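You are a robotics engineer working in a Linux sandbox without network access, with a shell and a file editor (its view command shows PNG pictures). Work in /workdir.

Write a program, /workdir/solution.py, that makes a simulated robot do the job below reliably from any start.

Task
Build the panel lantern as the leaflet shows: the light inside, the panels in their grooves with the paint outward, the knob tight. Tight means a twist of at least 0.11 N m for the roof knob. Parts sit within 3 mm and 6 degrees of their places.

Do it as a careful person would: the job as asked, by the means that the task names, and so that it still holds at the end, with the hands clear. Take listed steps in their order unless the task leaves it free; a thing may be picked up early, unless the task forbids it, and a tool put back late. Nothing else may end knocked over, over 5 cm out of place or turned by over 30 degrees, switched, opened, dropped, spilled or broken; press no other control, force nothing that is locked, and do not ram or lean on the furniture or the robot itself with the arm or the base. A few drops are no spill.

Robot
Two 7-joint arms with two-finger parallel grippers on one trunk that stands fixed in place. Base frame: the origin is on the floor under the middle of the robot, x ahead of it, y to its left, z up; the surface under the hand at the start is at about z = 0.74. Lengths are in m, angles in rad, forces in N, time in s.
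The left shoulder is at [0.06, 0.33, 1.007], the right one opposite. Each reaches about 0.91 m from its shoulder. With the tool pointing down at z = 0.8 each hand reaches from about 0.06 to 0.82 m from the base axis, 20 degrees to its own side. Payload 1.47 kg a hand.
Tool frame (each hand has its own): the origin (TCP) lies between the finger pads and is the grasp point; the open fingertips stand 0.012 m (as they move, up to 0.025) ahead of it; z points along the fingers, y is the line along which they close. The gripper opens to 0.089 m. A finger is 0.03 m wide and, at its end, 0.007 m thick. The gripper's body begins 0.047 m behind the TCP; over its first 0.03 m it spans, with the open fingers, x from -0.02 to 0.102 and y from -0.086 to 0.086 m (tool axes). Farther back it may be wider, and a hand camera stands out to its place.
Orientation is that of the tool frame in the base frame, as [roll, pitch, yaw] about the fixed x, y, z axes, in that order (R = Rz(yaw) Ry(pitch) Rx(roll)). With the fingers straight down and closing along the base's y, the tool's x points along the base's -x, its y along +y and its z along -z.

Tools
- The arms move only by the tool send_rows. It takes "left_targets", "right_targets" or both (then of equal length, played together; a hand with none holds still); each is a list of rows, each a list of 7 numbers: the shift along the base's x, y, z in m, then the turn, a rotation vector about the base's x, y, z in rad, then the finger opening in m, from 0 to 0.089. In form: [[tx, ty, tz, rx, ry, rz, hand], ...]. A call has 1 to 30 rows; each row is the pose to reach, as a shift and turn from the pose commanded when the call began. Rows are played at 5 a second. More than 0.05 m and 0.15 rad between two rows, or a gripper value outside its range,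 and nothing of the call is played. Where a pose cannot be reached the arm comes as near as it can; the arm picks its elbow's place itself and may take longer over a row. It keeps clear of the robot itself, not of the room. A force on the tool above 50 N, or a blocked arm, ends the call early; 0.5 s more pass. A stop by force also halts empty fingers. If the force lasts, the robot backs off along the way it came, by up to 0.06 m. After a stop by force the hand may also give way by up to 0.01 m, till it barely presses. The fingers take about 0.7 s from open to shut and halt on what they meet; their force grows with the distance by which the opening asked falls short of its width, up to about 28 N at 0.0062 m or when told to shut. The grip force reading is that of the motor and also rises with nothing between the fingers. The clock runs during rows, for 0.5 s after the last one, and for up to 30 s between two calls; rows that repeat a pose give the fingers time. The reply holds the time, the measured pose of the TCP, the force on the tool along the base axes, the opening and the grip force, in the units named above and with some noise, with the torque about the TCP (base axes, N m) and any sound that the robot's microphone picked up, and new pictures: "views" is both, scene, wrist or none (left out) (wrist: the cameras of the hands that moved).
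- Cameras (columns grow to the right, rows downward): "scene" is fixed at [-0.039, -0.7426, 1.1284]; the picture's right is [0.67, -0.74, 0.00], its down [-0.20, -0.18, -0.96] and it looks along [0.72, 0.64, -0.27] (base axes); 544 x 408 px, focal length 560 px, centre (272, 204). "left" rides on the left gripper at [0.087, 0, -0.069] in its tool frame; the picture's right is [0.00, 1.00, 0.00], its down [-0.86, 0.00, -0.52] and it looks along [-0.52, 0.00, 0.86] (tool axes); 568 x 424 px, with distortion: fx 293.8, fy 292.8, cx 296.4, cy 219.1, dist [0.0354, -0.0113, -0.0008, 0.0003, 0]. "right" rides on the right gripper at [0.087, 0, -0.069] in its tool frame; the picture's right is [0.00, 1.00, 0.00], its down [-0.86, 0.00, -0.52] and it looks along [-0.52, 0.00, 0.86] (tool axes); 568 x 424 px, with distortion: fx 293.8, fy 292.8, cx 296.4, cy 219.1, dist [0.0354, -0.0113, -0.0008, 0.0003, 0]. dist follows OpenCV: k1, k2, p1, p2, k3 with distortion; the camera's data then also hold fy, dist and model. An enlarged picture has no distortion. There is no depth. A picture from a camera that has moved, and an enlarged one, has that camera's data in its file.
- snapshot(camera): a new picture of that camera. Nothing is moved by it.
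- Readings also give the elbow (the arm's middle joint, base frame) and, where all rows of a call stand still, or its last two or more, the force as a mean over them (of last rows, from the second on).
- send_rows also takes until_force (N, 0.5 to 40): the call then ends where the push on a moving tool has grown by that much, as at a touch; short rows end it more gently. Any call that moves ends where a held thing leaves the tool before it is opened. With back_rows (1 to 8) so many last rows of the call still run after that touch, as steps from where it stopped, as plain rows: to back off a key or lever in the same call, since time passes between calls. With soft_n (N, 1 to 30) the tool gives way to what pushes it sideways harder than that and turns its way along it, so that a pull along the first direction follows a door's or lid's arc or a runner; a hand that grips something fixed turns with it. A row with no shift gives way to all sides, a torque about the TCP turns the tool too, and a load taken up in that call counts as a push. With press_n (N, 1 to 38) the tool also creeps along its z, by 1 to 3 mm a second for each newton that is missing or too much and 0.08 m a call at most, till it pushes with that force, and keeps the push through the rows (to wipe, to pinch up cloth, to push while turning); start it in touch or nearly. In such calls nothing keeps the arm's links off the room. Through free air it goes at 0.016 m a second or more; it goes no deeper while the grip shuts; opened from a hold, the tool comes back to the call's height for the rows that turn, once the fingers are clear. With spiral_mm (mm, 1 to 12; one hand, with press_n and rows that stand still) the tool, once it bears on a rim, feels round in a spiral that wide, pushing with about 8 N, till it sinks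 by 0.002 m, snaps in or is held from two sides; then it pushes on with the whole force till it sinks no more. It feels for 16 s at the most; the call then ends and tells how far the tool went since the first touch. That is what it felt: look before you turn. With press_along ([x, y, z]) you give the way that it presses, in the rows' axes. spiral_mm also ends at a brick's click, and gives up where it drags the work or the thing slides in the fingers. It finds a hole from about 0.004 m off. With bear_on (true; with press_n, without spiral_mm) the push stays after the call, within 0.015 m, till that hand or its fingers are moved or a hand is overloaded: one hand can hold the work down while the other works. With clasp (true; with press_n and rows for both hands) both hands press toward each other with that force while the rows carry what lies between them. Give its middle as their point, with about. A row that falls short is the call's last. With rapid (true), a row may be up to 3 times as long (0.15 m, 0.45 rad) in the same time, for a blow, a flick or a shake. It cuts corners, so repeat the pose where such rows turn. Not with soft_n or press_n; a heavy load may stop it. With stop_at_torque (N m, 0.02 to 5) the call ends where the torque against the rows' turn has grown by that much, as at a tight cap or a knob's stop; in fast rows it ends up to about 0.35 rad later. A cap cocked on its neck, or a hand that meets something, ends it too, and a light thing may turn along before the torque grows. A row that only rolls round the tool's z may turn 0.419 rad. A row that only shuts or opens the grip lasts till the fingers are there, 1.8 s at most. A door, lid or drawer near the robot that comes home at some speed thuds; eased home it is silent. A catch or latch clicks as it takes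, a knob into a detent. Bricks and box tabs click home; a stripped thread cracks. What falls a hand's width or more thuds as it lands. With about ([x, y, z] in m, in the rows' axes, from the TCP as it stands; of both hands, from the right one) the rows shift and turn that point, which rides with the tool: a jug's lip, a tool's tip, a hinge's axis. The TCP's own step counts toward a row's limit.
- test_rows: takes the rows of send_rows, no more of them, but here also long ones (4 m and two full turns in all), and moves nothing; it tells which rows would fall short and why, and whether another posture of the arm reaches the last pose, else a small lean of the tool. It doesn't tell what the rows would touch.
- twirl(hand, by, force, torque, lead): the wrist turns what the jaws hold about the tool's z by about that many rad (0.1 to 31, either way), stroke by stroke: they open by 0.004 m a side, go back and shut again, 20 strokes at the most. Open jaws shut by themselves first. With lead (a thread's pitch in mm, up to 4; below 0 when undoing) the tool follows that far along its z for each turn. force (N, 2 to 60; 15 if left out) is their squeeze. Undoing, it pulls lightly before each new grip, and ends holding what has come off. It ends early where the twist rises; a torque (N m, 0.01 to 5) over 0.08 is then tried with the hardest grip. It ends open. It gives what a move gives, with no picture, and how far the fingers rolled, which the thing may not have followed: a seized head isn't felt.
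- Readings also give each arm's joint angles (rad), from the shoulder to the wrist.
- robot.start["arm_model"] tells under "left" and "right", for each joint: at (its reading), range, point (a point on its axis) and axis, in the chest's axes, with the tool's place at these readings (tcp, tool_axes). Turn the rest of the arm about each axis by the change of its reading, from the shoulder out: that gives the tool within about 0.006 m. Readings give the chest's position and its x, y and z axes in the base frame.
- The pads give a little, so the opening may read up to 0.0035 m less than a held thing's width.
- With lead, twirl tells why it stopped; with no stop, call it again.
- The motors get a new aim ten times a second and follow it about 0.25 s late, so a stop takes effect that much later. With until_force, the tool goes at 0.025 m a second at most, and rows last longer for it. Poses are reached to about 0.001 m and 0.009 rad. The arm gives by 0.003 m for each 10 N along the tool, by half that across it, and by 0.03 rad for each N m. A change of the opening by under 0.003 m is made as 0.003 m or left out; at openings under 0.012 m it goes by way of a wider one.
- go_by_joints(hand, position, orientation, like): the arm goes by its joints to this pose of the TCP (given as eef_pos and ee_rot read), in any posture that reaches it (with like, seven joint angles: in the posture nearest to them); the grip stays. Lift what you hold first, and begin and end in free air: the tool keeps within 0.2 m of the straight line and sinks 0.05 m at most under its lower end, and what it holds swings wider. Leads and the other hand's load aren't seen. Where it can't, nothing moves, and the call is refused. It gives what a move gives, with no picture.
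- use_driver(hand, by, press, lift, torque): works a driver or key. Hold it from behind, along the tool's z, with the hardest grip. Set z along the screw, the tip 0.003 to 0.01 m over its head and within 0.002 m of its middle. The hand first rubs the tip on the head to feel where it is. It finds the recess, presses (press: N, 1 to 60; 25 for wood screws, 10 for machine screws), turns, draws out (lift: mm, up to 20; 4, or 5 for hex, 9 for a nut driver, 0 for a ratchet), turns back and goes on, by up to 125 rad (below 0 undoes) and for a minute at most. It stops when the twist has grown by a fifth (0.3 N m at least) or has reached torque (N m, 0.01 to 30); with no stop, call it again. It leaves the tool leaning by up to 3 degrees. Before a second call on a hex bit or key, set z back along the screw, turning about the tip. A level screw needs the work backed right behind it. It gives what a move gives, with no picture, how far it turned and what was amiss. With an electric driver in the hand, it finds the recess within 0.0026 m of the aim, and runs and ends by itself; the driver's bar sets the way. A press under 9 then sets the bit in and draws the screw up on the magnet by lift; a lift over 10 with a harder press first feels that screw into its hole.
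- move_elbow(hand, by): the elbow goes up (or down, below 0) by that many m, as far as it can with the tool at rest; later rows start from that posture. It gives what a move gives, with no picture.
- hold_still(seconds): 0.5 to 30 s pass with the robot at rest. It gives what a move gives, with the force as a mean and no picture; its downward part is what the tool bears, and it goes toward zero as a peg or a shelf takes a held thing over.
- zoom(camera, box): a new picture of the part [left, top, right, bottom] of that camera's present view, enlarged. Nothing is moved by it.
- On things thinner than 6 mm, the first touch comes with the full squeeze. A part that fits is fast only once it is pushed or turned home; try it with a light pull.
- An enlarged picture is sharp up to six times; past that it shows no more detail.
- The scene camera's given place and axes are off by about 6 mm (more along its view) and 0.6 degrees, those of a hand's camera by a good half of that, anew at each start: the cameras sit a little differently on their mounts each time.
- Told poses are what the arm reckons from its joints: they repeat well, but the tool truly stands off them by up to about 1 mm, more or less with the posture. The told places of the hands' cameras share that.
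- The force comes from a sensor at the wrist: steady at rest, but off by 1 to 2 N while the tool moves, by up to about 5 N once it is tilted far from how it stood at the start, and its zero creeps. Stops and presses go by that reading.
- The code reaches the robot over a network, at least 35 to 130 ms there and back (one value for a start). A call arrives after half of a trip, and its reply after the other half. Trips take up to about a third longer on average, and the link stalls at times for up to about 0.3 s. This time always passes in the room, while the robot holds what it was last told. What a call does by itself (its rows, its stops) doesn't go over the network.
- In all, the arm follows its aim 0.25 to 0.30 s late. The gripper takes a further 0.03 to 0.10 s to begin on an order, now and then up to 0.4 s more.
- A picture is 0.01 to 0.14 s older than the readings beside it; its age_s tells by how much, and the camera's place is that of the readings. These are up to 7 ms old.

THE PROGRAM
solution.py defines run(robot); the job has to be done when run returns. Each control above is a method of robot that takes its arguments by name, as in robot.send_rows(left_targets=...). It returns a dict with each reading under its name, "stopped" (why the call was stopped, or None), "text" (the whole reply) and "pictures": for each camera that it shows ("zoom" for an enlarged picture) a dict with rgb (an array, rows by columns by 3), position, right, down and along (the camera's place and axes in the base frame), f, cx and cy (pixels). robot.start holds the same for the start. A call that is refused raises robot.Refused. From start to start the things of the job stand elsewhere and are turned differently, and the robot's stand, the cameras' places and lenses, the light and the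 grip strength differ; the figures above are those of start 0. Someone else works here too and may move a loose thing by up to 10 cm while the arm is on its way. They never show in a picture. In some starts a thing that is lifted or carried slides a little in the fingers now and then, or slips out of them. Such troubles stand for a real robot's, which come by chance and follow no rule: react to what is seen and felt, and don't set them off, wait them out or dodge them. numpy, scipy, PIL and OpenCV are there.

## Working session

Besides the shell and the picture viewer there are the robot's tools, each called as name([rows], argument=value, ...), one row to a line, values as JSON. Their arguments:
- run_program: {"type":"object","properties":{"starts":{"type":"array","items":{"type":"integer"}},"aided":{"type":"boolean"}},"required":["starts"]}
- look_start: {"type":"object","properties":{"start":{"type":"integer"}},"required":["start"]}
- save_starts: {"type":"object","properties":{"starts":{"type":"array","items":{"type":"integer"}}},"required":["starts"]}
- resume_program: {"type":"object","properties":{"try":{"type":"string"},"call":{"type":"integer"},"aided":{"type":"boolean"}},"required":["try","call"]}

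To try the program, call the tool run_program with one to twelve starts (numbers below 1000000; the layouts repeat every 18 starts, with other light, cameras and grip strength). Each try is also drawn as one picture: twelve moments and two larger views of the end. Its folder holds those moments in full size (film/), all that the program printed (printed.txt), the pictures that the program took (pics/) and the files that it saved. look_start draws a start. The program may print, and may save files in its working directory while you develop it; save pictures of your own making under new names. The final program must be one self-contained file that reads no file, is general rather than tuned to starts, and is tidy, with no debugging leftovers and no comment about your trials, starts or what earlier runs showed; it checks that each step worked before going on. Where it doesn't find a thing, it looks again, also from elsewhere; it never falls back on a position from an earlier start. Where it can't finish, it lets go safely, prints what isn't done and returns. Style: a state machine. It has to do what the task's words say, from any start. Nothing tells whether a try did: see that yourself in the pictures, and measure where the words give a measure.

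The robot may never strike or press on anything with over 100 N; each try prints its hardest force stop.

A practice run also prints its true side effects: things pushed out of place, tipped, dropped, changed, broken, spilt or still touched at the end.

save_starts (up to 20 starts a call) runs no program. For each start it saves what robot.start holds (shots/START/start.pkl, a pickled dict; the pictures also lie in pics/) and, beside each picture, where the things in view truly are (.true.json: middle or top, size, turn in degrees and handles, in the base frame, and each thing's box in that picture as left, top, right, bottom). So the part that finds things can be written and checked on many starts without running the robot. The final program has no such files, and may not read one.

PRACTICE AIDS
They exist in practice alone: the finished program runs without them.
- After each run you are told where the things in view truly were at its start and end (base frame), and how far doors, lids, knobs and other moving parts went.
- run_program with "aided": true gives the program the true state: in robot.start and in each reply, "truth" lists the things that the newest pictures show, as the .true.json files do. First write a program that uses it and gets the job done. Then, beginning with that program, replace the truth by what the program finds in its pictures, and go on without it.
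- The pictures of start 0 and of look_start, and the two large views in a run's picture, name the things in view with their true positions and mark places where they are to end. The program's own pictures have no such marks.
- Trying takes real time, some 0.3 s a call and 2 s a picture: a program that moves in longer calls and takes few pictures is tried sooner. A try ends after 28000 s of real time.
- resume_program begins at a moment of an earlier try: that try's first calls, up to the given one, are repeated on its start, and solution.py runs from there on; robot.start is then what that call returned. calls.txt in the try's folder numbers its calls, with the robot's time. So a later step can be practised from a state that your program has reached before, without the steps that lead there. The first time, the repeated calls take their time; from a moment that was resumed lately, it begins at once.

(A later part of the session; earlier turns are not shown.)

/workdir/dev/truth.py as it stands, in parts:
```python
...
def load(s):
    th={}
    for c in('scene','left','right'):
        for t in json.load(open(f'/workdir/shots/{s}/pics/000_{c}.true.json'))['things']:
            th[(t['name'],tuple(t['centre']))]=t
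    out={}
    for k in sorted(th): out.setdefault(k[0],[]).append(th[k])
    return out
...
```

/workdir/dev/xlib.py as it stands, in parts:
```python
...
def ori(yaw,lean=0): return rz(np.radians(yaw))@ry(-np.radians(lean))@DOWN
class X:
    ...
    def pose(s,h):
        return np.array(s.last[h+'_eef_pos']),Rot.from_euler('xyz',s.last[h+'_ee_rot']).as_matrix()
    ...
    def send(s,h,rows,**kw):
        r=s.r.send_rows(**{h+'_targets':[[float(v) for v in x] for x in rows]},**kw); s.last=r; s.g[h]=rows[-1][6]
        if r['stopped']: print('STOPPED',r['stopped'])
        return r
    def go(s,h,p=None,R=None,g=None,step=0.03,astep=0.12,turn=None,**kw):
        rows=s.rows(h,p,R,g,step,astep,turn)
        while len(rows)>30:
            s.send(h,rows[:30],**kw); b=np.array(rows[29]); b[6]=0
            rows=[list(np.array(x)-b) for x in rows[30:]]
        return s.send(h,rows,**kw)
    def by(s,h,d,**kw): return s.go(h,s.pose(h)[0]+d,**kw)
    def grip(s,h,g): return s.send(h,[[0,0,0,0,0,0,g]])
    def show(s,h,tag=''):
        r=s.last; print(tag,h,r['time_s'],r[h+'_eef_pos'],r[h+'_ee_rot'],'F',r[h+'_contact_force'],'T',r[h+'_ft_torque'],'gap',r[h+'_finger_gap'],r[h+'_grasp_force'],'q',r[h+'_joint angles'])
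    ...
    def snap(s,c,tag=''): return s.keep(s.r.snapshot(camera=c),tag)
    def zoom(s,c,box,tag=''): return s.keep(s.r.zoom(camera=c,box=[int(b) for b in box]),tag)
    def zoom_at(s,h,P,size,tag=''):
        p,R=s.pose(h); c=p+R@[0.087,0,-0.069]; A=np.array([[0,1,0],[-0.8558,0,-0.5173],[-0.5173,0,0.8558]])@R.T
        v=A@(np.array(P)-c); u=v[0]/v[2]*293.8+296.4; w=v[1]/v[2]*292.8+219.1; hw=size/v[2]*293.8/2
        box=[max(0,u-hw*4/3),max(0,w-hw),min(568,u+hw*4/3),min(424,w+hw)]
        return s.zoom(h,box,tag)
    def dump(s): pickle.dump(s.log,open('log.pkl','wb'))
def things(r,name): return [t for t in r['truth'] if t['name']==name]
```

View /workdir/pics/a.png

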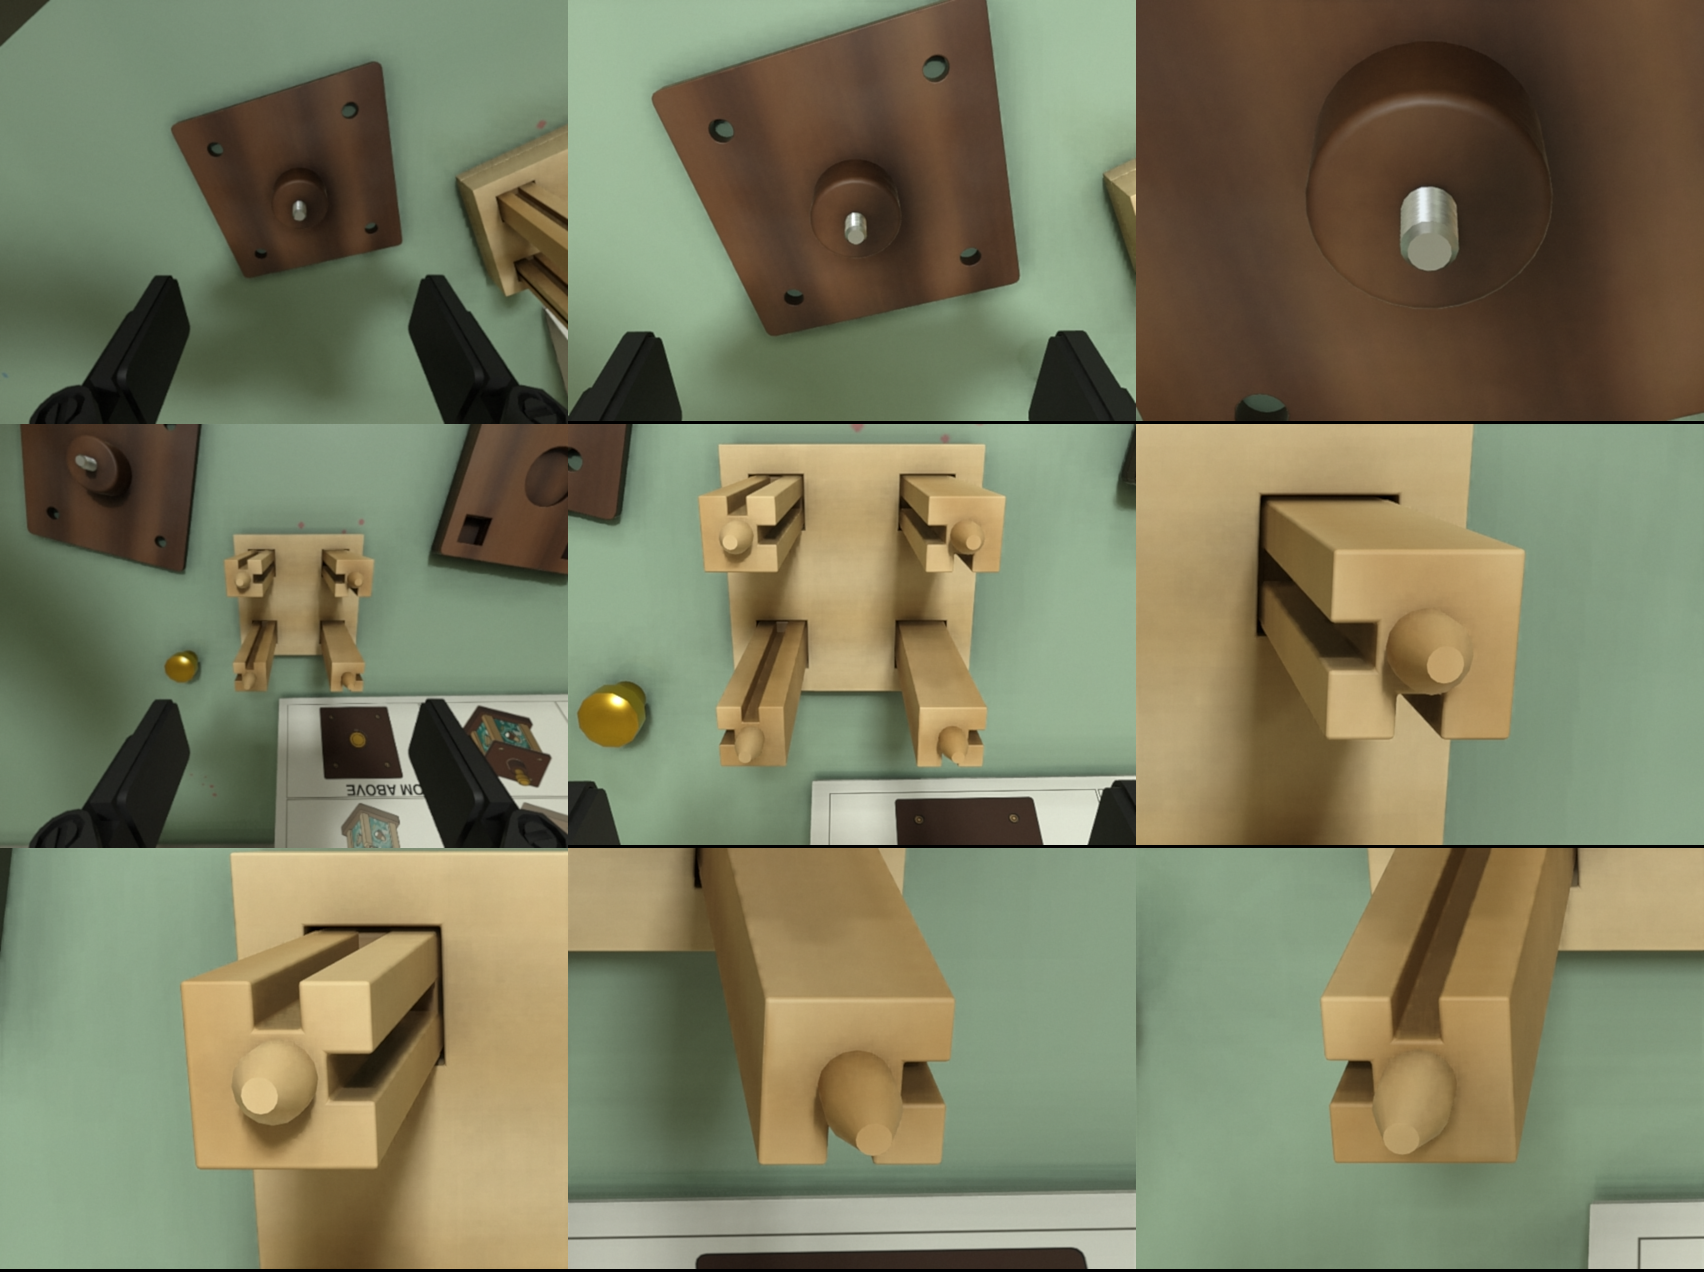

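View /workdir/pics/b.png

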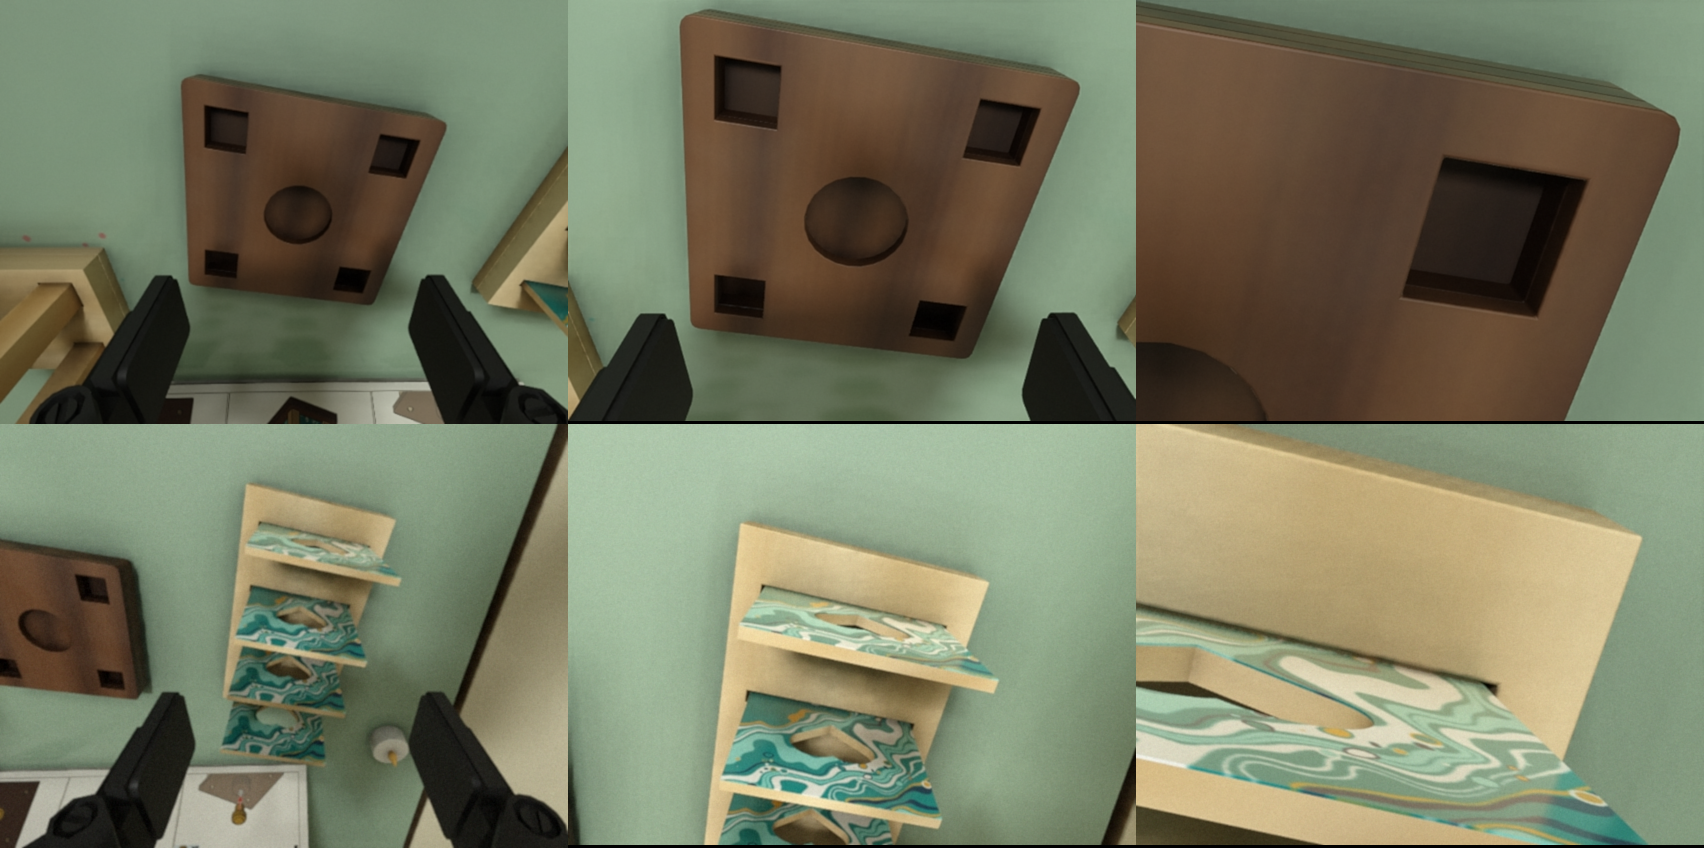

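```bash
cd /workdir && cat runs/003_start3/pics/021_zoom.json runs/003_start3/pics/020_right.json; echo; cat > dev/e2.py <<'EOF'
def run(robot):
    x=X(robot); st=robot.start
    base=np.array(things(st,'lantern base')[0]['centre']); roof=np.array(things(st,'lantern roof')[0]['centre'])
    posts=np.array([t['centre'] for t in things(st,'grooved post')]); pb=posts.mean(0)
    knob=np.array(things(st,'roof knob')[0]['centre']); light=np.array(things(st,'battery tea light')[0]['centre'])
    panels=np.array([t['centre'] for t in things(st,'poured panel')])
    h='right'
    x.go('left',[0.35,0.4,1.0])
    R=ori(180,0)
    r=robot.go_by_joints(hand=h,position=[0.5,-0.15,1.0],orientation=list(Rot.from_matrix(R).as_euler('xyz')),like=[0.4,0.2,0,1.7,0,1.2,0.4]); x.last=r; print(r['text'])
    for yaw,lean,z in((180,0,0.90),(90,0,0.90),(180,0,0.90),(270,0,0.90),(180,-25,0.91),(180,0,0.84)):
        R=ori(yaw,lean); p=base+[0,0,.011]-R[:,2]*(z-0.762)
        x.go(h,p,R); x.show(h)
        x.zoom_at(h,base,0.19,'base')
    x.snap(h,'base')
    for d in ([.04,.04],[-.04,.04],[.04,-.04],[-.04,-.04]): x.zoom_at(h,base+[*d,.01],0.07,'base')
    x.by(h,[0,0,0.05])
    p0=x.pose(h)[0]
    for d in ([.0002,0,0],[.0002,0,0],[.0002,0,0],[.0005,0,0],[-.0002,0,0],[-.0002,0,0],[-.0005,0,0],[0,.0003,0],[0,.0003,0],[0,-.0003,0],[0,-.0003,0],[0,0,0],[0,0,0],[0,0,-.001],[0,0,-.01],[0,0,.01]):
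        r=x.send(h,[[*d,0,0,0,0.089]]); print(d,np.round((x.pose(h)[0]-p0)*1000,2),r[h+'_ee_rot'],r[h+'_contact_force'],r['time_s'])
    x.go(h,[base[0],base[1],0.95])
    for g in (0.06,0.04,0.02,0.004,0):
        x.grip(h,g); x.show(h); x.snap(h,'fingers%g'%g)
    x.grip(h,0.089)
    for yaw,lean,z in((180,0,0.90),(90,0,0.90),(180,-25,0.91)):
        R=ori(yaw,lean); p=roof+[0,0,-.012]-R[:,2]*(z-0.748)
        x.go(h,p+[0,0,0.03],R); x.show(h)
        x.zoom_at(h,roof,0.19,'roof');x.zoom_at(h,roof+[0,0,.008],0.06,'boss')
    x.dump()
EOF
cat dev/xlib.py dev/e2.py > solution.py
```

```text
{"position": [0.4875, -0.0251, 0.9075], "right": [-0.0018, 1.0, 0.0005], "down": [0.8564, 0.0013, 0.5164], "along": [0.5164, 0.0014, -0.8564], "f": 447.1, "cx": 285.3, "cy": 228.4, "age_s": 0.033}{"position": [0.4875, -0.025, 0.9076], "right": [-0.0021, 1.0, 0.0002], "down": [0.8565, 0.0016, 0.5162], "along": [0.5162, 0.0013, -0.8565], "f": 293.8, "cx": 296.4, "cy": 219.1, "fy": 292.8, "dist": [0.0354, -0.0113, -0.0008, 0.0003, 0], "model": "radial", "age_s": 0.023}
```

run_program(starts=[3], aided=true)

```text
start 3: the program ran to its end; ended at 59 s after 57 calls; force stops 0; side effects: none; picture: runs/004_start3/film.png
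truly, at the start (base frame, m): lantern base middle [0.574, -0.025, 0.751], turned 171.0 degrees; battery tea light middle [0.723, 0.277, 0.758], turned 86.0 degrees; grooved post middle [0.633, -0.183, 0.806], turned -90.0 degrees; grooved post middle [0.633, -0.243, 0.806], turned 90.0 degrees; grooved post middle [0.693, -0.183, 0.806], turned 0.0 degrees; grooved post middle [0.693, -0.243, 0.806], turned -180.0 degrees; poured panel middle [0.499, 0.188, 0.792], turned -102.0 degrees; poured panel middle [0.545, 0.178, 0.792], turned -102.0 degrees; poured panel middle [0.587, 0.169, 0.792], turned -102.0 degrees; poured panel middle [0.633, 0.16, 0.792], turned -102.0 degrees; lantern roof middle [0.565, -0.362, 0.76], turned -14.0 degrees; roof knob middle [0.729, -0.324, 0.754], turned 134.0 degrees; slotted block middle [0.566, 0.174, 0.751], turned -102.0 degrees; post block middle [0.663, -0.213, 0.752], turned -90.0 degrees
truly, at the end (base frame, m): lantern base middle [0.574, -0.025, 0.751], turned 171.0 degrees; battery tea light middle [0.723, 0.277, 0.758], turned 86.0 degrees; grooved post middle [0.633, -0.183, 0.806], turned -90.0 degrees; grooved post middle [0.633, -0.243, 0.806], turned 90.0 degrees; grooved post middle [0.693, -0.183, 0.806], turned 0.0 degrees; grooved post middle [0.693, -0.243, 0.806], turned -180.0 degrees; poured panel middle [0.499, 0.188, 0.792], turned -102.0 degrees; poured panel middle [0.545, 0.178, 0.792], turned -102.0 degrees; poured panel middle [0.587, 0.169, 0.792], turned -102.0 degrees; poured panel middle [0.633, 0.16, 0.792], turned -102.0 degrees; lantern roof middle [0.565, -0.362, 0.76], turned -14.0 degrees; roof knob middle [0.729, -0.324, 0.754], turned 134.0 degrees; post block middle [0.663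, -0.213, 0.752], turned -90.0 degrees; slotted block middle [0.566, 0.174, 0.751], turned -102.0 degrees
-0.5] [3.138, 0.0, 0.004] [0.2, 0.0, 0.0] 26.7
[0.0002, 0, 0] [ 0.1  0.1 -0.4] [3.138, 0.0, 0.004] [0.1, -0.2, 0.1] 27.6
[0.0002, 0, 0] [ 0.1  0.1 -0.4] [3.138, 0.0, 0.004] [0.1, -0.2, 0.0] 28.5
[0.0005, 0, 0] [ 1.6  0.4 -0.6] [3.14, -0.002, 0.004] [0.4, -0.1, 0.4] 29.3
[-0.0002, 0, 0] [ 1.4  0.7 -0.7] [3.138, 0.0, 0.004] [0.3, -0.1, 0.3] 30.1
[-0.0002, 0, 0] [ 1.4  0.7 -0.6] [3.138, 0.0, 0.004] [0.2, -0.1, 0.3] 30.9
[-0.0005, 0, 0] [-0.1 -0.1 -0.6] [3.138, 0.0, 0.004] [0.2, -0.1, -0.1] 31.7
[0, 0.0003, 0] [ 0.  -0.1 -0.7] [3.138, 0.0, 0.004] [0.2, -0.1, -0.1] 32.6
[0, 0.0003, 0] [ 0.4  1.2 -0.7] [3.138, 0.0, 0.004] [0.3, -0.1, -0.1] 33.4
[0, -0.0003, 0] [ 0.4  1.1 -0.6] [3.138, 0.0, 0.004] [0.2, 0.0, -0.3] 34.2
[0, -0.0003, 0] [-0.1 -0.1 -0.5] [3.138, -0.002, 0.004] [0.4, -0.1, -0.1] 35.0
[0, 0, 0] [-0.1  0.  -0.6] [3.138, 0.0, 0.004] [0.4, 0.0, -0.1] 35.9
[0, 0, 0] [-0.1  0.  -0.6] [3.138, 0.0, 0.004] [0.3, -0.1, -0.1] 36.7
[0, 0, -0.001] [-0.3 -0.1 -1.7] [3.138, 0.0, 0.004] [0.4, -0.2, -0.1] 37.5
[0, 0, -0.01] [  0.    0.2 -11.3] [3.14, -0.002, 0.004] [0.2, -0.2, 0.1] 38.3
[0, 0, 0.01] [ 0.1  0.3 -1.3] [3.138, 0.0, 0.004] [-0.1, 0.0, -0.3] 39.3
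 right 41.7 [0.5744, -0.0252, 0.9498] [3.14, -0.002, 0.004] F [0.0, -0.2, -0.2] T [0.03, 0.0, -0.01] gap 0.06 0.0 q [0.513, 0.449, 0.03, 1.492, -0.016, 1.201, 0.543]
 right 42.9 [0.5744, -0.0252, 0.9498] [3.14, -0.002, 0.004] F [0.1, 0.0, -0.2] T [-0.01, 0.02, -0.01] gap 0.04 0.0 q [0.513, 0.449, 0.03, 1.492, -0.016, 1.201, 0.543]
 right 44.0 [0.5744, -0.0252, 0.9498] [3.14, -0.002, 0.004] F [0.0, 0.0, -0.2] T [0.0, 0.0, -0.01] gap 0.02 0.1 q [0.513, 0.449, 0.03, 1.492, -0.016, 1.201, 0.543]
 right 45.3 [0.5744, -0.0252, 0.9498] [3.14, -0.002, 0.004] F [0.0, 0.0, -0.1] T [0.0, 0.0, -0.01] gap 0.004 0.2 q [0.513, 0.449, 0.03, 1.492, -0.016, 1.201, 0.543]
 right 46.8 [0.5744, -0.0252, 0.9498] [3.14, -0.002, 0.004] F [0.1, -0.1, -0.2] T [0.0, 0.02, -0.01] gap 0.0 20.2 q [0.513, 0.449, 0.03, 1.492, -0.016, 1.201, 0.543]
 right 51.3 [0.5645, -0.3621, 0.9302] [-3.142, 0.0, 0.004] F [0.3, 0.2, 0.1] T [-0.03, 0.04, -0.01] gap 0.0888 0.0 q [0.106, 0.155, -0.18, 1.965, 0.031, 1.025, -0.091]
 right 55.0 [0.5654, -0.3621, 0.9301] [3.142, 0.0, -1.578] F [0.2, -0.1, -0.1] T [0.0, 0.03, -0.01] gap 0.0888 0.0 q [0.202, 0.162, -0.281, 1.958, 0.052, 1.028, 1.477]
 right 58.7 [0.4964, -0.3616, 0.9244] [3.14, -0.437, 0.002] F [1.6, -1.0, 0.3] T [0.13, 0.23, 0.06] gap 0.0888 0.1 q [0.354, -0.316, -0.463, 2.635, -0.255, 0.367, 0.098]
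```

```bash
cd /workdir && head -c 3000 runs/004_start3/printed.txt; cat > dev/e3.py <<'EOF'
def run(robot):
    x=X(robot); st=robot.start
    base=np.array(things(st,'lantern base')[0]['centre'])
    h='right'
    x.go('left',[0.35,0.4,1.0])
    R=ori(180,0)
    r=robot.go_by_joints(hand=h,position=[0.5,-0.15,1.0],orientation=list(Rot.from_matrix(R).as_euler('xyz')),like=[0.4,0.2,0,1.7,0,1.2,0.4]); x.last=r
    x.go(h,[base[0],base[1],0.85],R)
    p0=x.pose(h)[0]; c=np.zeros(3)
    box=[250,180,346,252]
    for d in [[.0002,0,0]]*12+[[-.0002,0,0]]*12+[[0,.0002,0]]*10+[[0,0,-.0003]]*8:
        c+=d
        r=x.send(h,[[*d,0,0,0,0.089]]); z=x.zoom(h,[330,100,458,196],'s')['pictures']['zoom']
        print(np.round(c*1000,1),np.round((x.pose(h)[0]-p0)*1000,2),r[h+'_ee_rot'],np.round(np.degrees(r[h+'_joint angles']),1),z['position'],z['along'])
    x.dump()
EOF
cat dev/xlib.py dev/e3.py > solution.py
```

```text
time_s: 6.0
left_eef_pos: [0.3497, 0.4, 1.0]
left_ee_rot: [3.141, 0.0, 3.14]
left_contact_force: [0.0, 0.0, 0.0]
left_ft_torque: [0.0, 0.01, 0.0]
left_finger_gap: 0.0888
left_grasp_force: 0.1
left_joint angles: [0.592, -0.803, -0.628, 2.473, -0.445, 1.386, -2.932]
left_elbow: [-0.0729, 0.4571, 1.2411]
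right_eef_pos: [0.4998, -0.1495, 0.9995]
right_ee_rot: [3.14, 0.0, -0.003]
right_contact_force: [-0.1, 0.1, 0.2]
right_ft_torque: [-0.02, -0.02, -0.01]
right_finger_gap: 0.0888
right_grasp_force: 0.1
right_joint angles: [0.534, 0.0, -0.143, 1.946, -0.002, 1.197, 0.394]
right_elbow: [0.109, -0.31, 1.3]
chest position: [-0.0001, 0.0001, 1.0069]
chest axes: [[1.0, 0.0, 0.0], [0.0, 1.0, 0.0], [0.0, 0.0, 1.0]]
 right 8.0 [0.574, -0.0257, 0.8997] [-3.138, 0.002, 0.005] F [0.1, 0.1, -0.2] T [-0.04, 0.03, 0.0] gap 0.0888 0.0 q [0.59, 0.487, -0.07, 1.581, 0.04, 1.073, 0.504]
 right 11.5 [0.5745, -0.0249, 0.9004] [3.138, 0.0, -1.569] F [0.0, 0.1, 0.2] T [-0.01, 0.0, -0.01] gap 0.0888 0.0 q [0.785, 0.51, -0.314, 1.569, 0.173, 1.093, 1.998]
 right 15.2 [0.574, -0.0247, 0.9007] [3.138, -0.002, -0.001] F [0.1, 0.1, -0.2] T [-0.03, 0.01, -0.01] gap 0.0888 0.0 q [0.574, 0.487, -0.045, 1.58, 0.019, 1.077, 0.525]
 right 18.8 [0.5736, -0.0253, 0.8997] [-3.138, 0.003, 1.567] F [0.2, -0.2, 0.0] T [0.01, 0.02, 0.0] gap 0.0888 0.1 q [0.387, 0.496, 0.183, 1.574, -0.099, 1.086, -0.97]
 right 22.4 [0.5113, -0.0246, 0.896] [-3.136, -0.44, -0.002] F [1.3, -0.4, -0.5] T [0.07, 0.17, 0.03] gap 0.0888 0.1 q [0.749, 0.148, -0.106, 2.201, -0.529, 0.49, 1.08]
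 right 24.1 [0.5742, -0.0256, 0.8393] [3.138, 0.002, 0.003] F [0.4, -0.4, -0.3] T [0.04, 0.05, -0.01] gap 0.0888 0.1 q [0.517, 0.562, 0.023, 1.644, -0.017, 0.939, 0.545]
[0.0002, 0, 0] [ 0.1  0.1 -0.5] [3.138, 0.0, 0.004] [0.2, 0.0, 0.0] 26.7
[0.0002, 0, 0] [ 0.1  0.1 -0.4] [3.138, 0.0, 0.004] [0.1, -0.2, 0.1] 27.6
[0.0002, 0, 0] [ 0.1  0.1 -0.4] [3.138, 0.0, 0.004] [0.1, -0.2, 0.0] 28.5
[0.0005, 0, 0] [ 1.6  0.4 -0.6] [3.14, -0.002, 0.004] [0.4, -0.1, 0.4] 29.3
[-0.0002, 0, 0] [ 1.4  0.7 -0.7] [3.138, 0.0, 0.004] [0.3, -0.1, 0.3] 30.1
[-0.0002, 0, 0] [ 1.4  0.7 -0.6] [3.138, 0.0, 0.004] [0.2, -0.1, 0.3] 30.9
[-0.0005, 0, 0] [-0.1 -0.1 -0.6] [3.138, 0.0, 0.004] [0.2, -0.1, -0.1] 31.7
[0, 0.0003, 0] [ 0.  -0.1 -0.7] [3.138, 0.0, 0.004] [0.2, -0.1, -0.1] 32.6
[0, 0.0003, 0] [ 0.4  1.2 -0.7] [3.138, 0.0, 0.004] [0.3, -0.1, -0.1] 33.4
[0, -0.0003, 0] [ 0.4  1.1 -0.6] [3.138, 0.0, 0.004] [0.2, 0.0, -0.3] 34.2
[0, -0.0003, 0] [-0.1 -0.1 -0.5] [3.138, -0.002, 0.004] [0.4, -0.1, -0.1] 35.0
[0, 0, 0] [-0.1  0.  -0.6] [3.138, 0.0, 0.004] [0.4, 0.0, -0.1] 35.9
[0, 0, 0] [-0.1  0.  -0.6] [3.138, 0.0, 0.004] [0.3, -0.1, -0.1] 36.7
[0, 0, -0.001] [-0.3 -0.1 -1.7] [3.138, 0.0, 0.004] [0.4, -0.2, -0.1] 37.5
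[0, 0, -0.01] [  0.    0.2 -11.3] [3.14, -0.002, 0.004] [0.2, -0.2, 0.1] 38.3
[0, 0, 0.01] [ 0.1  0.3 -1.3] [3.138, 0.0, 0.004] [-0.1, 0.0, -0.3] 39.3
 right 41.7 [0.5744, -0.0252, 0.9498] [3.14, -0.002, 0.004] F [0.0, -0.2, -0.2] T [0.03, 
```

run_program(starts=[3], aided=true)

```text
start 3: the program ran to its end; ended at 48 s after 87 calls; force stops 0; side effects: none; picture: runs/005_start3/film.png
truly, at the start (base frame, m): lantern base middle [0.574, -0.025, 0.751], turned 171.0 degrees; battery tea light middle [0.723, 0.277, 0.758], turned 86.0 degrees; grooved post middle [0.633, -0.183, 0.806], turned -90.0 degrees; grooved post middle [0.633, -0.243, 0.806], turned 90.0 degrees; grooved post middle [0.693, -0.183, 0.806], turned 0.0 degrees; grooved post middle [0.693, -0.243, 0.806], turned -180.0 degrees; poured panel middle [0.499, 0.188, 0.792], turned -102.0 degrees; poured panel middle [0.545, 0.178, 0.792], turned -102.0 degrees; poured panel middle [0.587, 0.169, 0.792], turned -102.0 degrees; poured panel middle [0.633, 0.16, 0.792], turned -102.0 degrees; lantern roof middle [0.565, -0.362, 0.76], turned -14.0 degrees; roof knob middle [0.729, -0.324, 0.754], turned 134.0 degrees; slotted block middle [0.566, 0.174, 0.751], turned -102.0 degrees; post block middle [0.663, -0.213, 0.752], turned -90.0 degrees
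truly, at the end (base frame, m): lantern base middle [0.574, -0.025, 0.751], turned 171.0 degrees; battery tea light middle [0.723, 0.277, 0.758], turned 86.0 degrees; grooved post middle [0.633, -0.183, 0.806], turned -90.0 degrees; grooved post middle [0.633, -0.243, 0.806], turned 90.0 degrees; grooved post middle [0.693, -0.183, 0.806], turned 0.0 degrees; grooved post middle [0.693, -0.243, 0.806], turned -180.0 degrees; poured panel middle [0.499, 0.188, 0.792], turned -102.0 degrees; poured panel middle [0.545, 0.178, 0.792], turned -102.0 degrees; poured panel middle [0.587, 0.169, 0.792], turned -102.0 degrees; poured panel middle [0.633, 0.16, 0.792], turned -102.0 degrees; lantern roof middle [0.565, -0.362, 0.76], turned -14.0 degrees; roof knob middle [0.729, -0.324, 0.754], turned 134.0 degrees; slotted block middle [0.566, 0.174, 0.751], turned -102.0 degrees; post block middle [0.663, -0.213, 0.752], turned -90.0 degrees; lantern leaflet middle [0.865, -0.021, 0.873], turned -89.0 degrees
61]
[0.  0.2 0. ] [0.  0.  0.6] [-3.136, 0.0, 0.0] [28.4 31.1  2.8 94.1 -1.5 54.6 31.6] [ 0.6599 -0.0246  0.9189] [-0.5168  0.0056 -0.856 ]
[0.  0.4 0. ] [0.  0.  0.6] [-3.136, 0.0, 0.0] [28.4 31.1  2.8 94.1 -1.5 54.6 31.7] [ 0.6599 -0.0246  0.9189] [-0.5168  0.0056 -0.8561]
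[0.  0.6 0. ] [0.  0.  0.6] [-3.136, 0.0, 0.0] [28.4 31.1  2.8 94.1 -1.5 54.6 31.6] [ 0.6599 -0.0246  0.9189] [-0.5169  0.0056 -0.856 ]
[0.  0.8 0. ] [0.  0.  0.6] [-3.136, 0.0, 0.0] [28.4 31.1  2.8 94.1 -1.5 54.6 31.6] [ 0.6599 -0.0246  0.9189] [-0.5168  0.0056 -0.8561]
[0. 1. 0.] [0.  0.  0.6] [-3.136, 0.0, 0.0] [28.4 31.1  2.8 94.1 -1.5 54.6 31.6] [ 0.6599 -0.0246  0.9189] [-0.5168  0.0056 -0.8561]
[0.  1.2 0. ] [0.4 1.  0.5] [-3.136, 0.0, 0.0] [28.4 31.2  2.8 93.9 -1.5 54.7 31.7] [ 0.6603 -0.0237  0.9189] [-0.5168  0.0056 -0.8561]
[0.  1.4 0. ] [0.4 0.9 0.4] [-3.136, 0.0, 0.0] [28.4 31.2  2.8 93.9 -1.5 54.7 31.7] [ 0.6603 -0.0238  0.9188] [-0.5169  0.0057 -0.8561]
[0.  1.6 0. ] [0.4 0.9 0.5] [-3.136, 0.0, 0.0] [28.4 31.2  2.8 93.9 -1.5 54.7 31.7] [ 0.6603 -0.0238  0.9188] [-0.5169  0.0057 -0.8561]
[0.  1.8 0. ] [0.5 0.9 0.5] [-3.136, 0.0, 0.0] [28.4 31.2  2.8 93.9 -1.5 54.7 31.7] [ 0.6603 -0.0239  0.9188] [-0.5169  0.0057 -0.8561]
[0. 2. 0.] [-0.2  2.3  0.6] [-3.136, -0.002, 0.0] [28.5 31.3  2.8 93.9 -1.5 54.7 31.8] [ 0.6596 -0.0226  0.9189] [-0.5169  0.0054 -0.856 ]
[ 0.   2.  -0.3] [-0.3  2.2  0.3] [-3.136, 0.0, 0.0] [28.5 31.3  2.8 93.9 -1.5 54.7 31.8] [ 0.6597 -0.0227  0.9187] [-0.517   0.0055 -0.856 ]
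[ 0.   2.  -0.6] [-0.2  2.2  0.4] [-3.136, 0.0, 0.0] [28.5 31.3  2.8 93.9 -1.5 54.7 31.8] [ 0.6597 -0.0227  0.9188] [-0.517   0.0055 -0.856 ]
[ 0.   2.  -0.9] [-0.2  2.  -0.7] [-3.136, 0.0, 0.0] [28.5 31.4  2.8 93.9 -1.5 54.6 31.8] [ 0.6597 -0.0228  0.9175] [-0.517   0.0053 -0.856 ]
[ 0.   2.  -1.2] [-0.1  2.  -0.6] [-3.136, 0.0, 0.0] [28.5 31.4  2.8 93.9 -1.5 54.6 31.8] [ 0.6597 -0.0228  0.9177] [-0.5168  0.0054 -0.8561]
[ 0.   2.  -1.5] [-0.1  2.  -0.6] [-3.136, 0.0, 0.0] [28.5 31.4  2.8 93.9 -1.5 54.6 31.8] [ 0.6597 -0.0228  0.9177] [-0.5168  0.0054 -0.8561]
[ 0.   2.  -1.8] [-0.1  1.8 -2. ] [-3.136, 0.0, 0.0] [28.5 31.4  2.8 94.  -1.5 54.5 31.8] [ 0.6598 -0.0228  0.9168] [-0.5169  0.0054 -0.856 ]
[ 0.   2.  -2.1] [-0.1  1.8 -1.9] [-3.136, 0.0, 0.0] [28.5 31.4  2.8 94.  -1.5 54.5 31.8] [ 0.6598 -0.0228  0.9169] [-0.5168  0.0055 -0.8561]
[ 0.   2.  -2.4] [-0.1  1.8 -1.9] [-3.136, 0.0, 0.0] [28.5 31.4  2.8 94.  -1.5 54.5 31.8] [ 0.6598 -0.0228  0.9169] [-0.5168  0.0055 -0.8561]
```

```bash
cd /workdir; python3 - <<'EOF'
import pickle,cv2,numpy as np
L=pickle.load(open('runs/005_start3/log.pkl','rb'))
lines=open('runs/005_start3/printed.txt').read().split('\n')
g=lambda e:cv2.GaussianBlur(cv2.cvtColor(e['pic']['rgb'],cv2.COLOR_RGB2GRAY).astype(np.float32),(0,0),1.5)
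g0=g(L[0]);W=np.eye(2,3,dtype=np.float32)
def proj(p,P):
    v=np.array([p['right'],p['down'],p['along']])@(P-p['position']); return v[:2]/v[2]*p['f']+[p['cx'],p['cy']]
p=L[0]['pic']; d=p['along']+p['right']*(284-p['cx'])/p['f']+p['down']*(212-p['cy'])/p['f']; t=(0.762-p['position'][2])/d[2]; P=p['position']+d*t; mm=t/p['f']*1000
for e,l in zip(L,lines):
    _,W=cv2.findTransformECC(g0,g(e),W,cv2.MOTION_TRANSLATION)
    print(l[:105],'| seen',np.round(W[:,2]*mm,2),'told',np.round((proj(e['pic'],P)-[284,212])*mm,2))
EOF
```

```text
[0.2 0.  0. ] [-0.1 -0.2  0.4] [-3.136, 0.0, 0.0] [28.4 31.1  2.8 94.2 -1.5 54.6 31.6] [ 0.6596 -0.0249   | seen [-0.  0.] told [-0. -0.]
[0.4 0.  0. ] [ 0.  -0.2  0.4] [-3.136, 0.0, 0.0] [28.4 31.1  2.8 94.1 -1.5 54.6 31.6] [ 0.6596 -0.0249   | seen [0.03 0.02] told [-0. -0.]
[0.6 0.  0. ] [ 1.1 -0.5  0.3] [-3.136, 0.0, -0.002] [28.3 31.2  2.8 94.  -1.5 54.7 31.6] [ 0.6607 -0.025 | seen [-0.66  0.97] told [-0.44  1.07]
[0.8 0.  0. ] [ 1.  -0.4  0.3] [-3.136, 0.0, 0.0] [28.3 31.2  2.8 94.  -1.5 54.7 31.6] [ 0.6606 -0.0251   | seen [-0.59  0.88] told [-0.33  1.02]
[1. 0. 0.] [ 1.  -0.4  0.3] [-3.136, 0.0, 0.0] [28.3 31.2  2.8 94.  -1.5 54.7 31.6] [ 0.6606 -0.0251  0.9 | seen [-0.61  0.9 ] told [-0.34  0.98]
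[1.2 0.  0. ] [ 1.  -0.4  0.3] [-3.136, 0.0, 0.0] [28.3 31.2  2.8 94.  -1.5 54.7 31.6] [ 0.6606 -0.0251   | seen [-0.61  0.9 ] told [-0.35  0.98]
[1.4 0.  0. ] [ 1.  -0.4  0.3] [-3.136, 0.0, 0.0] [28.3 31.2  2.8 94.  -1.5 54.7 31.6] [ 0.6606 -0.0251   | seen [-0.56  0.88] told [-0.34  0.98]
[1.6 0.  0. ] [ 1.8 -0.9  0.5] [-3.136, 0.0, -0.002] [28.2 31.3  2.8 93.8 -1.5 54.8 31.5] [ 0.6617 -0.025 | seen [-1.29  1.81] told [-1.1   1.96]
[1.8 0.  0. ] [ 1.8 -0.9  0.4] [-3.136, 0.0, 0.0] [28.2 31.3  2.8 93.8 -1.5 54.8 31.5] [ 0.6616 -0.0256   | seen [-1.17  1.75] told [-1.02  1.87]
[2. 0. 0.] [ 1.8 -0.9  0.4] [-3.136, 0.0, 0.0] [28.2 31.3  2.8 93.8 -1.5 54.8 31.5] [ 0.6616 -0.0256  0.9 | seen [-1.19  1.75] told [-1.01  1.87]
[2.2 0.  0. ] [2.1 0.1 0.4] [-3.136, 0.0, 0.0] [28.3 31.4  2.8 93.5 -1.5 54.9 31.5] [ 0.6617 -0.0246  0.9 | seen [-0.25  2.1 ] told [-0.14  1.95]
[2.4 0.  0. ] [2.1 0.  0.4] [-3.136, 0.0, 0.0] [28.3 31.4  2.8 93.6 -1.5 54.8 31.5] [ 0.6618 -0.0248  0.9 | seen [-0.4   2.14] told [-0.34  2.04]
[2.2 0.  0. ] [2.1 0.  0.4] [-3.136, 0.0, 0.0] [28.3 31.4  2.8 93.6 -1.5 54.8 31.5] [ 0.6618 -0.0248  0.9 | seen [-0.38  2.13] told [-0.33  2.04]
[2. 0. 0.] [2.1 0.  0.4] [-3.136, 0.0, 0.0] [28.3 31.4  2.8 93.6 -1.5 54.8 31.5] [ 0.6618 -0.0248  0.9192 | seen [-0.37  2.13] told [-0.33  2.04]
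[1.8 0.  0. ] [2.1 0.  0.4] [-3.136, 0.0, 0.0] [28.3 31.4  2.8 93.6 -1.5 54.8 31.5] [ 0.6618 -0.0248  0.9 | seen [-0.4   2.14] told [-0.34  2.04]
[1.6 0.  0. ] [2.1 0.  0.4] [-3.136, 0.0, 0.0] [28.3 31.4  2.8 93.6 -1.5 54.8 31.5] [ 0.6618 -0.0248  0.9 | seen [-0.38  2.13] told [-0.33  2.04]
[1.4 0.  0. ] [ 1.7 -0.8  0.6] [-3.136, 0.0, 0.0] [28.2 31.3  2.8 93.8 -1.5 54.8 31.5] [ 0.6616 -0.0255   | seen [-1.18  1.72] told [-0.91  1.91]
[1.2 0.  0. ] [ 0.9 -0.4  0.3] [-3.136, 0.0, 0.0] [28.3 31.2  2.8 94.  -1.5 54.7 31.6] [ 0.6606 -0.025    | seen [-0.53  0.81] told [-0.32  0.95]
[1. 0. 0.] [ 1.  -0.5  0.4] [-3.136, 0.0, 0.0] [28.3 31.2  2.8 94.  -1.5 54.7 31.6] [ 0.6607 -0.0251  0.9 | seen [-0.63  0.9 ] told [-0.43  1.04]
[0.8 0.  0. ] [ 1.  -0.5  0.3] [-3.136, 0.0, 0.0] [28.3 31.2  2.8 94.  -1.5 54.7 31.6] [ 0.6607 -0.0252   | seen [-0.63  0.9 ] told [-0.53  1.04]
[0.6 0.  0. ] [ 1.  -0.5  0.3] [-3.136, 0.0, 0.0] [28.3 31.2  2.8 94.  -1.5 54.7 31.6] [ 0.6607 -0.0251   | seen [-0.61  0.88] told [-0.41  1.04]
[0.4 0.  0. ] [ 1.  -0.5  0.3] [-3.136, 0.0, 0.0] [28.3 31.2  2.8 94.  -1.5 54.7 31.6] [ 0.6607 -0.0252   | seen [-0.63  0.89] told [-0.53  1.04]
[0.2 0.  0. ] [-0.1  0.1  0.5] [-3.136, 0.0, 0.0] [28.4 31.1  2.8 94.2 -1.5 54.6 31.7] [ 0.6598 -0.0245   | seen [ 0.09 -0.08] told [0.42 0.2 ]
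[0. 0. 0.] [0.  0.  0.7] [-3.136, 0.0, 0.0] [28.4 31.1  2.8 94.1 -1.5 54.6 31.6] [ 0.6599 -0.0246  0.919  | seen [-0.06  0.04] told [0.27 0.25]
[0.  0.2 0. ] [0.  0.  0.6] [-3.136, 0.0, 0.0] [28.4 31.1  2.8 94.1 -1.5 54.6 31.6] [ 0.6599 -0.0246  0.9 | seen [-0.05  0.02] told [0.31 0.27]
[0.  0.4 0. ] [0.  0.  0.6] [-3.136, 0.0, 0.0] [28.4 31.1  2.8 94.1 -1.5 54.6 31.7] [ 0.6599 -0.0246  0.9 | seen [-0.08  0.04] told [0.29 0.28]
[0.  0.6 0. ] [0.  0.  0.6] [-3.136, 0.0, 0.0] [28.4 31.1  2.8 94.1 -1.5 54.6 31.6] [ 0.6599 -0.0246  0.9 | seen [-0.04  0.01] told [0.31 0.26]
[0.  0.8 0. ] [0.  0.  0.6] [-3.136, 0.0, 0.0] [28.4 31.1  2.8 94.1 -1.5 54.6 31.6] [ 0.6599 -0.0246  0.9 | seen [-0.08  0.03] told [0.29 0.28]
[0. 1. 0.] [0.  0.  0.6] [-3.136, 0.0, 0.0] [28.4 31.1  2.8 94.1 -1.5 54.6 31.6] [ 0.6599 -0.0246  0.9189 | seen [-0.04  0.02] told [0.3  0.28]
[0.  1.2 0. ] [0.4 1.  0.5] [-3.136, 0.0, 0.0] [28.4 31.2  2.8 93.9 -1.5 54.7 31.7] [ 0.6603 -0.0237  0.9 | seen [0.79 0.45] told [1.17 0.7 ]
[0.  1.4 0. ] [0.4 0.9 0.4] [-3.136, 0.0, 0.0] [28.4 31.2  2.8 93.9 -1.5 54.7 31.7] [ 0.6603 -0.0238  0.9 | seen [0.7  0.44] told [1.1 0.7]
[0.  1.6 0. ] [0.4 0.9 0.5] [-3.136, 0.0, 0.0] [28.4 31.2  2.8 93.9 -1.5 54.7 31.7] [ 0.6603 -0.0238  0.9 | seen [0.71 0.43] told [1.11 0.7 ]
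[0.  1.8 0. ] [0.5 0.9 0.5] [-3.136, 0.0, 0.0] [28.4 31.2  2.8 93.9 -1.5 54.7 31.7] [ 0.6603 -0.0239  0.9 | seen [0.68 0.44] told [0.99 0.7 ]
[0. 2. 0.] [-0.2  2.3  0.6] [-3.136, -0.002, 0.0] [28.5 31.3  2.8 93.9 -1.5 54.7 31.8] [ 0.6596 -0.0226   | seen [ 2.02 -0.06] told [ 2.34 -0.02]
[ 0.   2.  -0.3] [-0.3  2.2  0.3] [-3.136, 0.0, 0.0] [28.5 31.3  2.8 93.9 -1.5 54.7 31.8] [ 0.6597 -0.022 | seen [1.93 0.03] told [2.28 0.11]
[ 0.   2.  -0.6] [-0.2  2.2  0.4] [-3.136, 0.0, 0.0] [28.5 31.3  2.8 93.9 -1.5 54.7 31.8] [ 0.6597 -0.022 | seen [1.93 0.03] told [2.26 0.08]
[ 0.   2.  -0.9] [-0.2  2.  -0.7] [-3.136, 0.0, 0.0] [28.5 31.4  2.8 93.9 -1.5 54.6 31.8] [ 0.6597 -0.022 | seen [2.24 0.31] told [2.49 0.47]
[ 0.   2.  -1.2] [-0.1  2.  -0.6] [-3.136, 0.0, 0.0] [28.5 31.4  2.8 93.9 -1.5 54.6 31.8] [ 0.6597 -0.022 | seen [2.22 0.34] told [2.45 0.44]
[ 0.   2.  -1.5] [-0.1  2.  -0.6] [-3.136, 0.0, 0.0] [28.5 31.4  2.8 93.9 -1.5 54.6 31.8] [ 0.6597 -0.022 | seen [2.22 0.34] told [2.46 0.44]
[ 0.   2.  -1.8] [-0.1  1.8 -2. ] [-3.136, 0.0, 0.0] [28.5 31.4  2.8 94.  -1.5 54.5 31.8] [ 0.6598 -0.022 | seen [2.56 0.62] told [2.7  0.83]
[ 0.   2.  -2.1] [-0.1  1.8 -1.9] [-3.136, 0.0, 0.0] [28.5 31.4  2.8 94.  -1.5 54.5 31.8] [ 0.6598 -0.022 | seen [2.55 0.63] told [2.69 0.82]
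[ 0.   2.  -2.4] [-0.1  1.8 -1.9] [-3.136, 0.0, 0.0] [28.5 31.4  2.8 94.  -1.5 54.5 31.8] [ 0.6598 -0.022 | seen [2.55 0.63] told [2.69 0.82]
```

```bash
cd /workdir && cat > dev/e4.py <<'EOF'
def run(robot):
    x=X(robot); st=robot.start
    h='right'
    x.go('left',[0.35,0.4,1.0])
    R=ori(180,0)
    r=robot.go_by_joints(hand=h,position=[0.55,-0.05,0.95],orientation=list(Rot.from_matrix(R).as_euler('xyz')),like=[0.4,0.2,0,1.7,0,1.2,0.4]); x.last=r
    c=np.array([0.55,-0.05,0.95]); rng=np.random.default_rng(0); c0=c.copy()
    out=[]
    def rep(tag):
        p,Rm=x.pose(h); out.append((tag,c.copy(),p,Rot.from_matrix(Rm@R.T).as_rotvec(),x.last[h+'_joint angles']))
    rep('j')
    for k in range(25):
        d=c0+[0.0001*k,0,0]-c; c=c+d
        x.send(h,[[d[0],d[1],0.006,0,0,0,0.089],[d[0],d[1],0.006,0,0,0,0.089],[d[0],d[1],0.003,0,0,0,0.089],[*d,0,0,0,0.089]]); rep('x')
    for k in range(25):
        d=c0+[0,0.0001*k,0]-c; c=c+d
        x.send(h,[[d[0],d[1],0.006,0,0,0,0.089],[d[0],d[1],0.006,0,0,0,0.089],[d[0],d[1],0.003,0,0,0,0.089],[*d,0,0,0,0.089]]); rep('y')
    for k in range(25):
        d=c0+[0,0.0001*k,0]-c; c=c+d
        x.send(h,[[d[0],d[1]-.005,0.0,0,0,0,0.089],[d[0],d[1]-.005,0.0,0,0,0,0.089],[*d,0,0,0,0.089]]); rep('yy')
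    for k in range(25):
        d=np.array([0,0,-0.002]); c=c+d
        x.send(h,[[*d,0,0,0,0.089]],until_force=5); rep('z')
    for k in range(15):
        d=np.array([0,0.0002,0]); c=c+d
        x.send(h,[[*d,0,0,0,0.089]],soft_n=20); rep('soft')
    pickle.dump(out,open('out.pkl','wb'))
EOF
cat dev/xlib.py dev/e4.py > solution.py
```

```text
(no output)
```

run_program(starts=[3])

```text
start 3: the program ran to its end; ended at 141 s after 117 calls; force stops 0; side effects: none; picture: runs/006_start3/film.png
truly, at the start (base frame, m): lantern base middle [0.574, -0.025, 0.751], turned 171.0 degrees; battery tea light middle [0.723, 0.277, 0.758], turned 86.0 degrees; grooved post middle [0.633, -0.183, 0.806], turned -90.0 degrees; grooved post middle [0.633, -0.243, 0.806], turned 90.0 degrees; grooved post middle [0.693, -0.183, 0.806], turned 0.0 degrees; grooved post middle [0.693, -0.243, 0.806], turned -180.0 degrees; poured panel middle [0.499, 0.188, 0.792], turned -102.0 degrees; poured panel middle [0.545, 0.178, 0.792], turned -102.0 degrees; poured panel middle [0.587, 0.169, 0.792], turned -102.0 degrees; poured panel middle [0.633, 0.16, 0.792], turned -102.0 degrees; lantern roof middle [0.565, -0.362, 0.76], turned -14.0 degrees; roof knob middle [0.729, -0.324, 0.754], turned 134.0 degrees; slotted block middle [0.566, 0.174, 0.751], turned -102.0 degrees; post block middle [0.663, -0.213, 0.752], turned -90.0 degrees
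truly, at the end (base frame, m): lantern base middle [0.574, -0.025, 0.751], turned 171.0 degrees; battery tea light middle [0.723, 0.277, 0.758], turned 86.0 degrees; grooved post middle [0.633, -0.183, 0.806], turned -90.0 degrees; grooved post middle [0.633, -0.243, 0.806], turned 90.0 degrees; grooved post middle [0.693, -0.183, 0.806], turned 0.0 degrees; grooved post middle [0.693, -0.243, 0.806], turned -180.0 degrees; poured panel middle [0.499, 0.188, 0.792], turned -102.0 degrees; poured panel middle [0.545, 0.178, 0.792], turned -102.0 degrees; poured panel middle [0.587, 0.169, 0.792], turned -102.0 degrees; poured panel middle [0.633, 0.16, 0.792], turned -102.0 degrees; lantern roof middle [0.565, -0.362, 0.76], turned -14.0 degrees; roof knob middle [0.729, -0.324, 0.754], turned 134.0 degrees; post block middle [0.663, -0.213, 0.752], turned -90.0 degrees; slotted block middle [0.566, 0.174, 0.751], turned -102.0 degrees; lantern leaflet middle [0.865, -0.021, 0.873], turned -89.0 degrees
```

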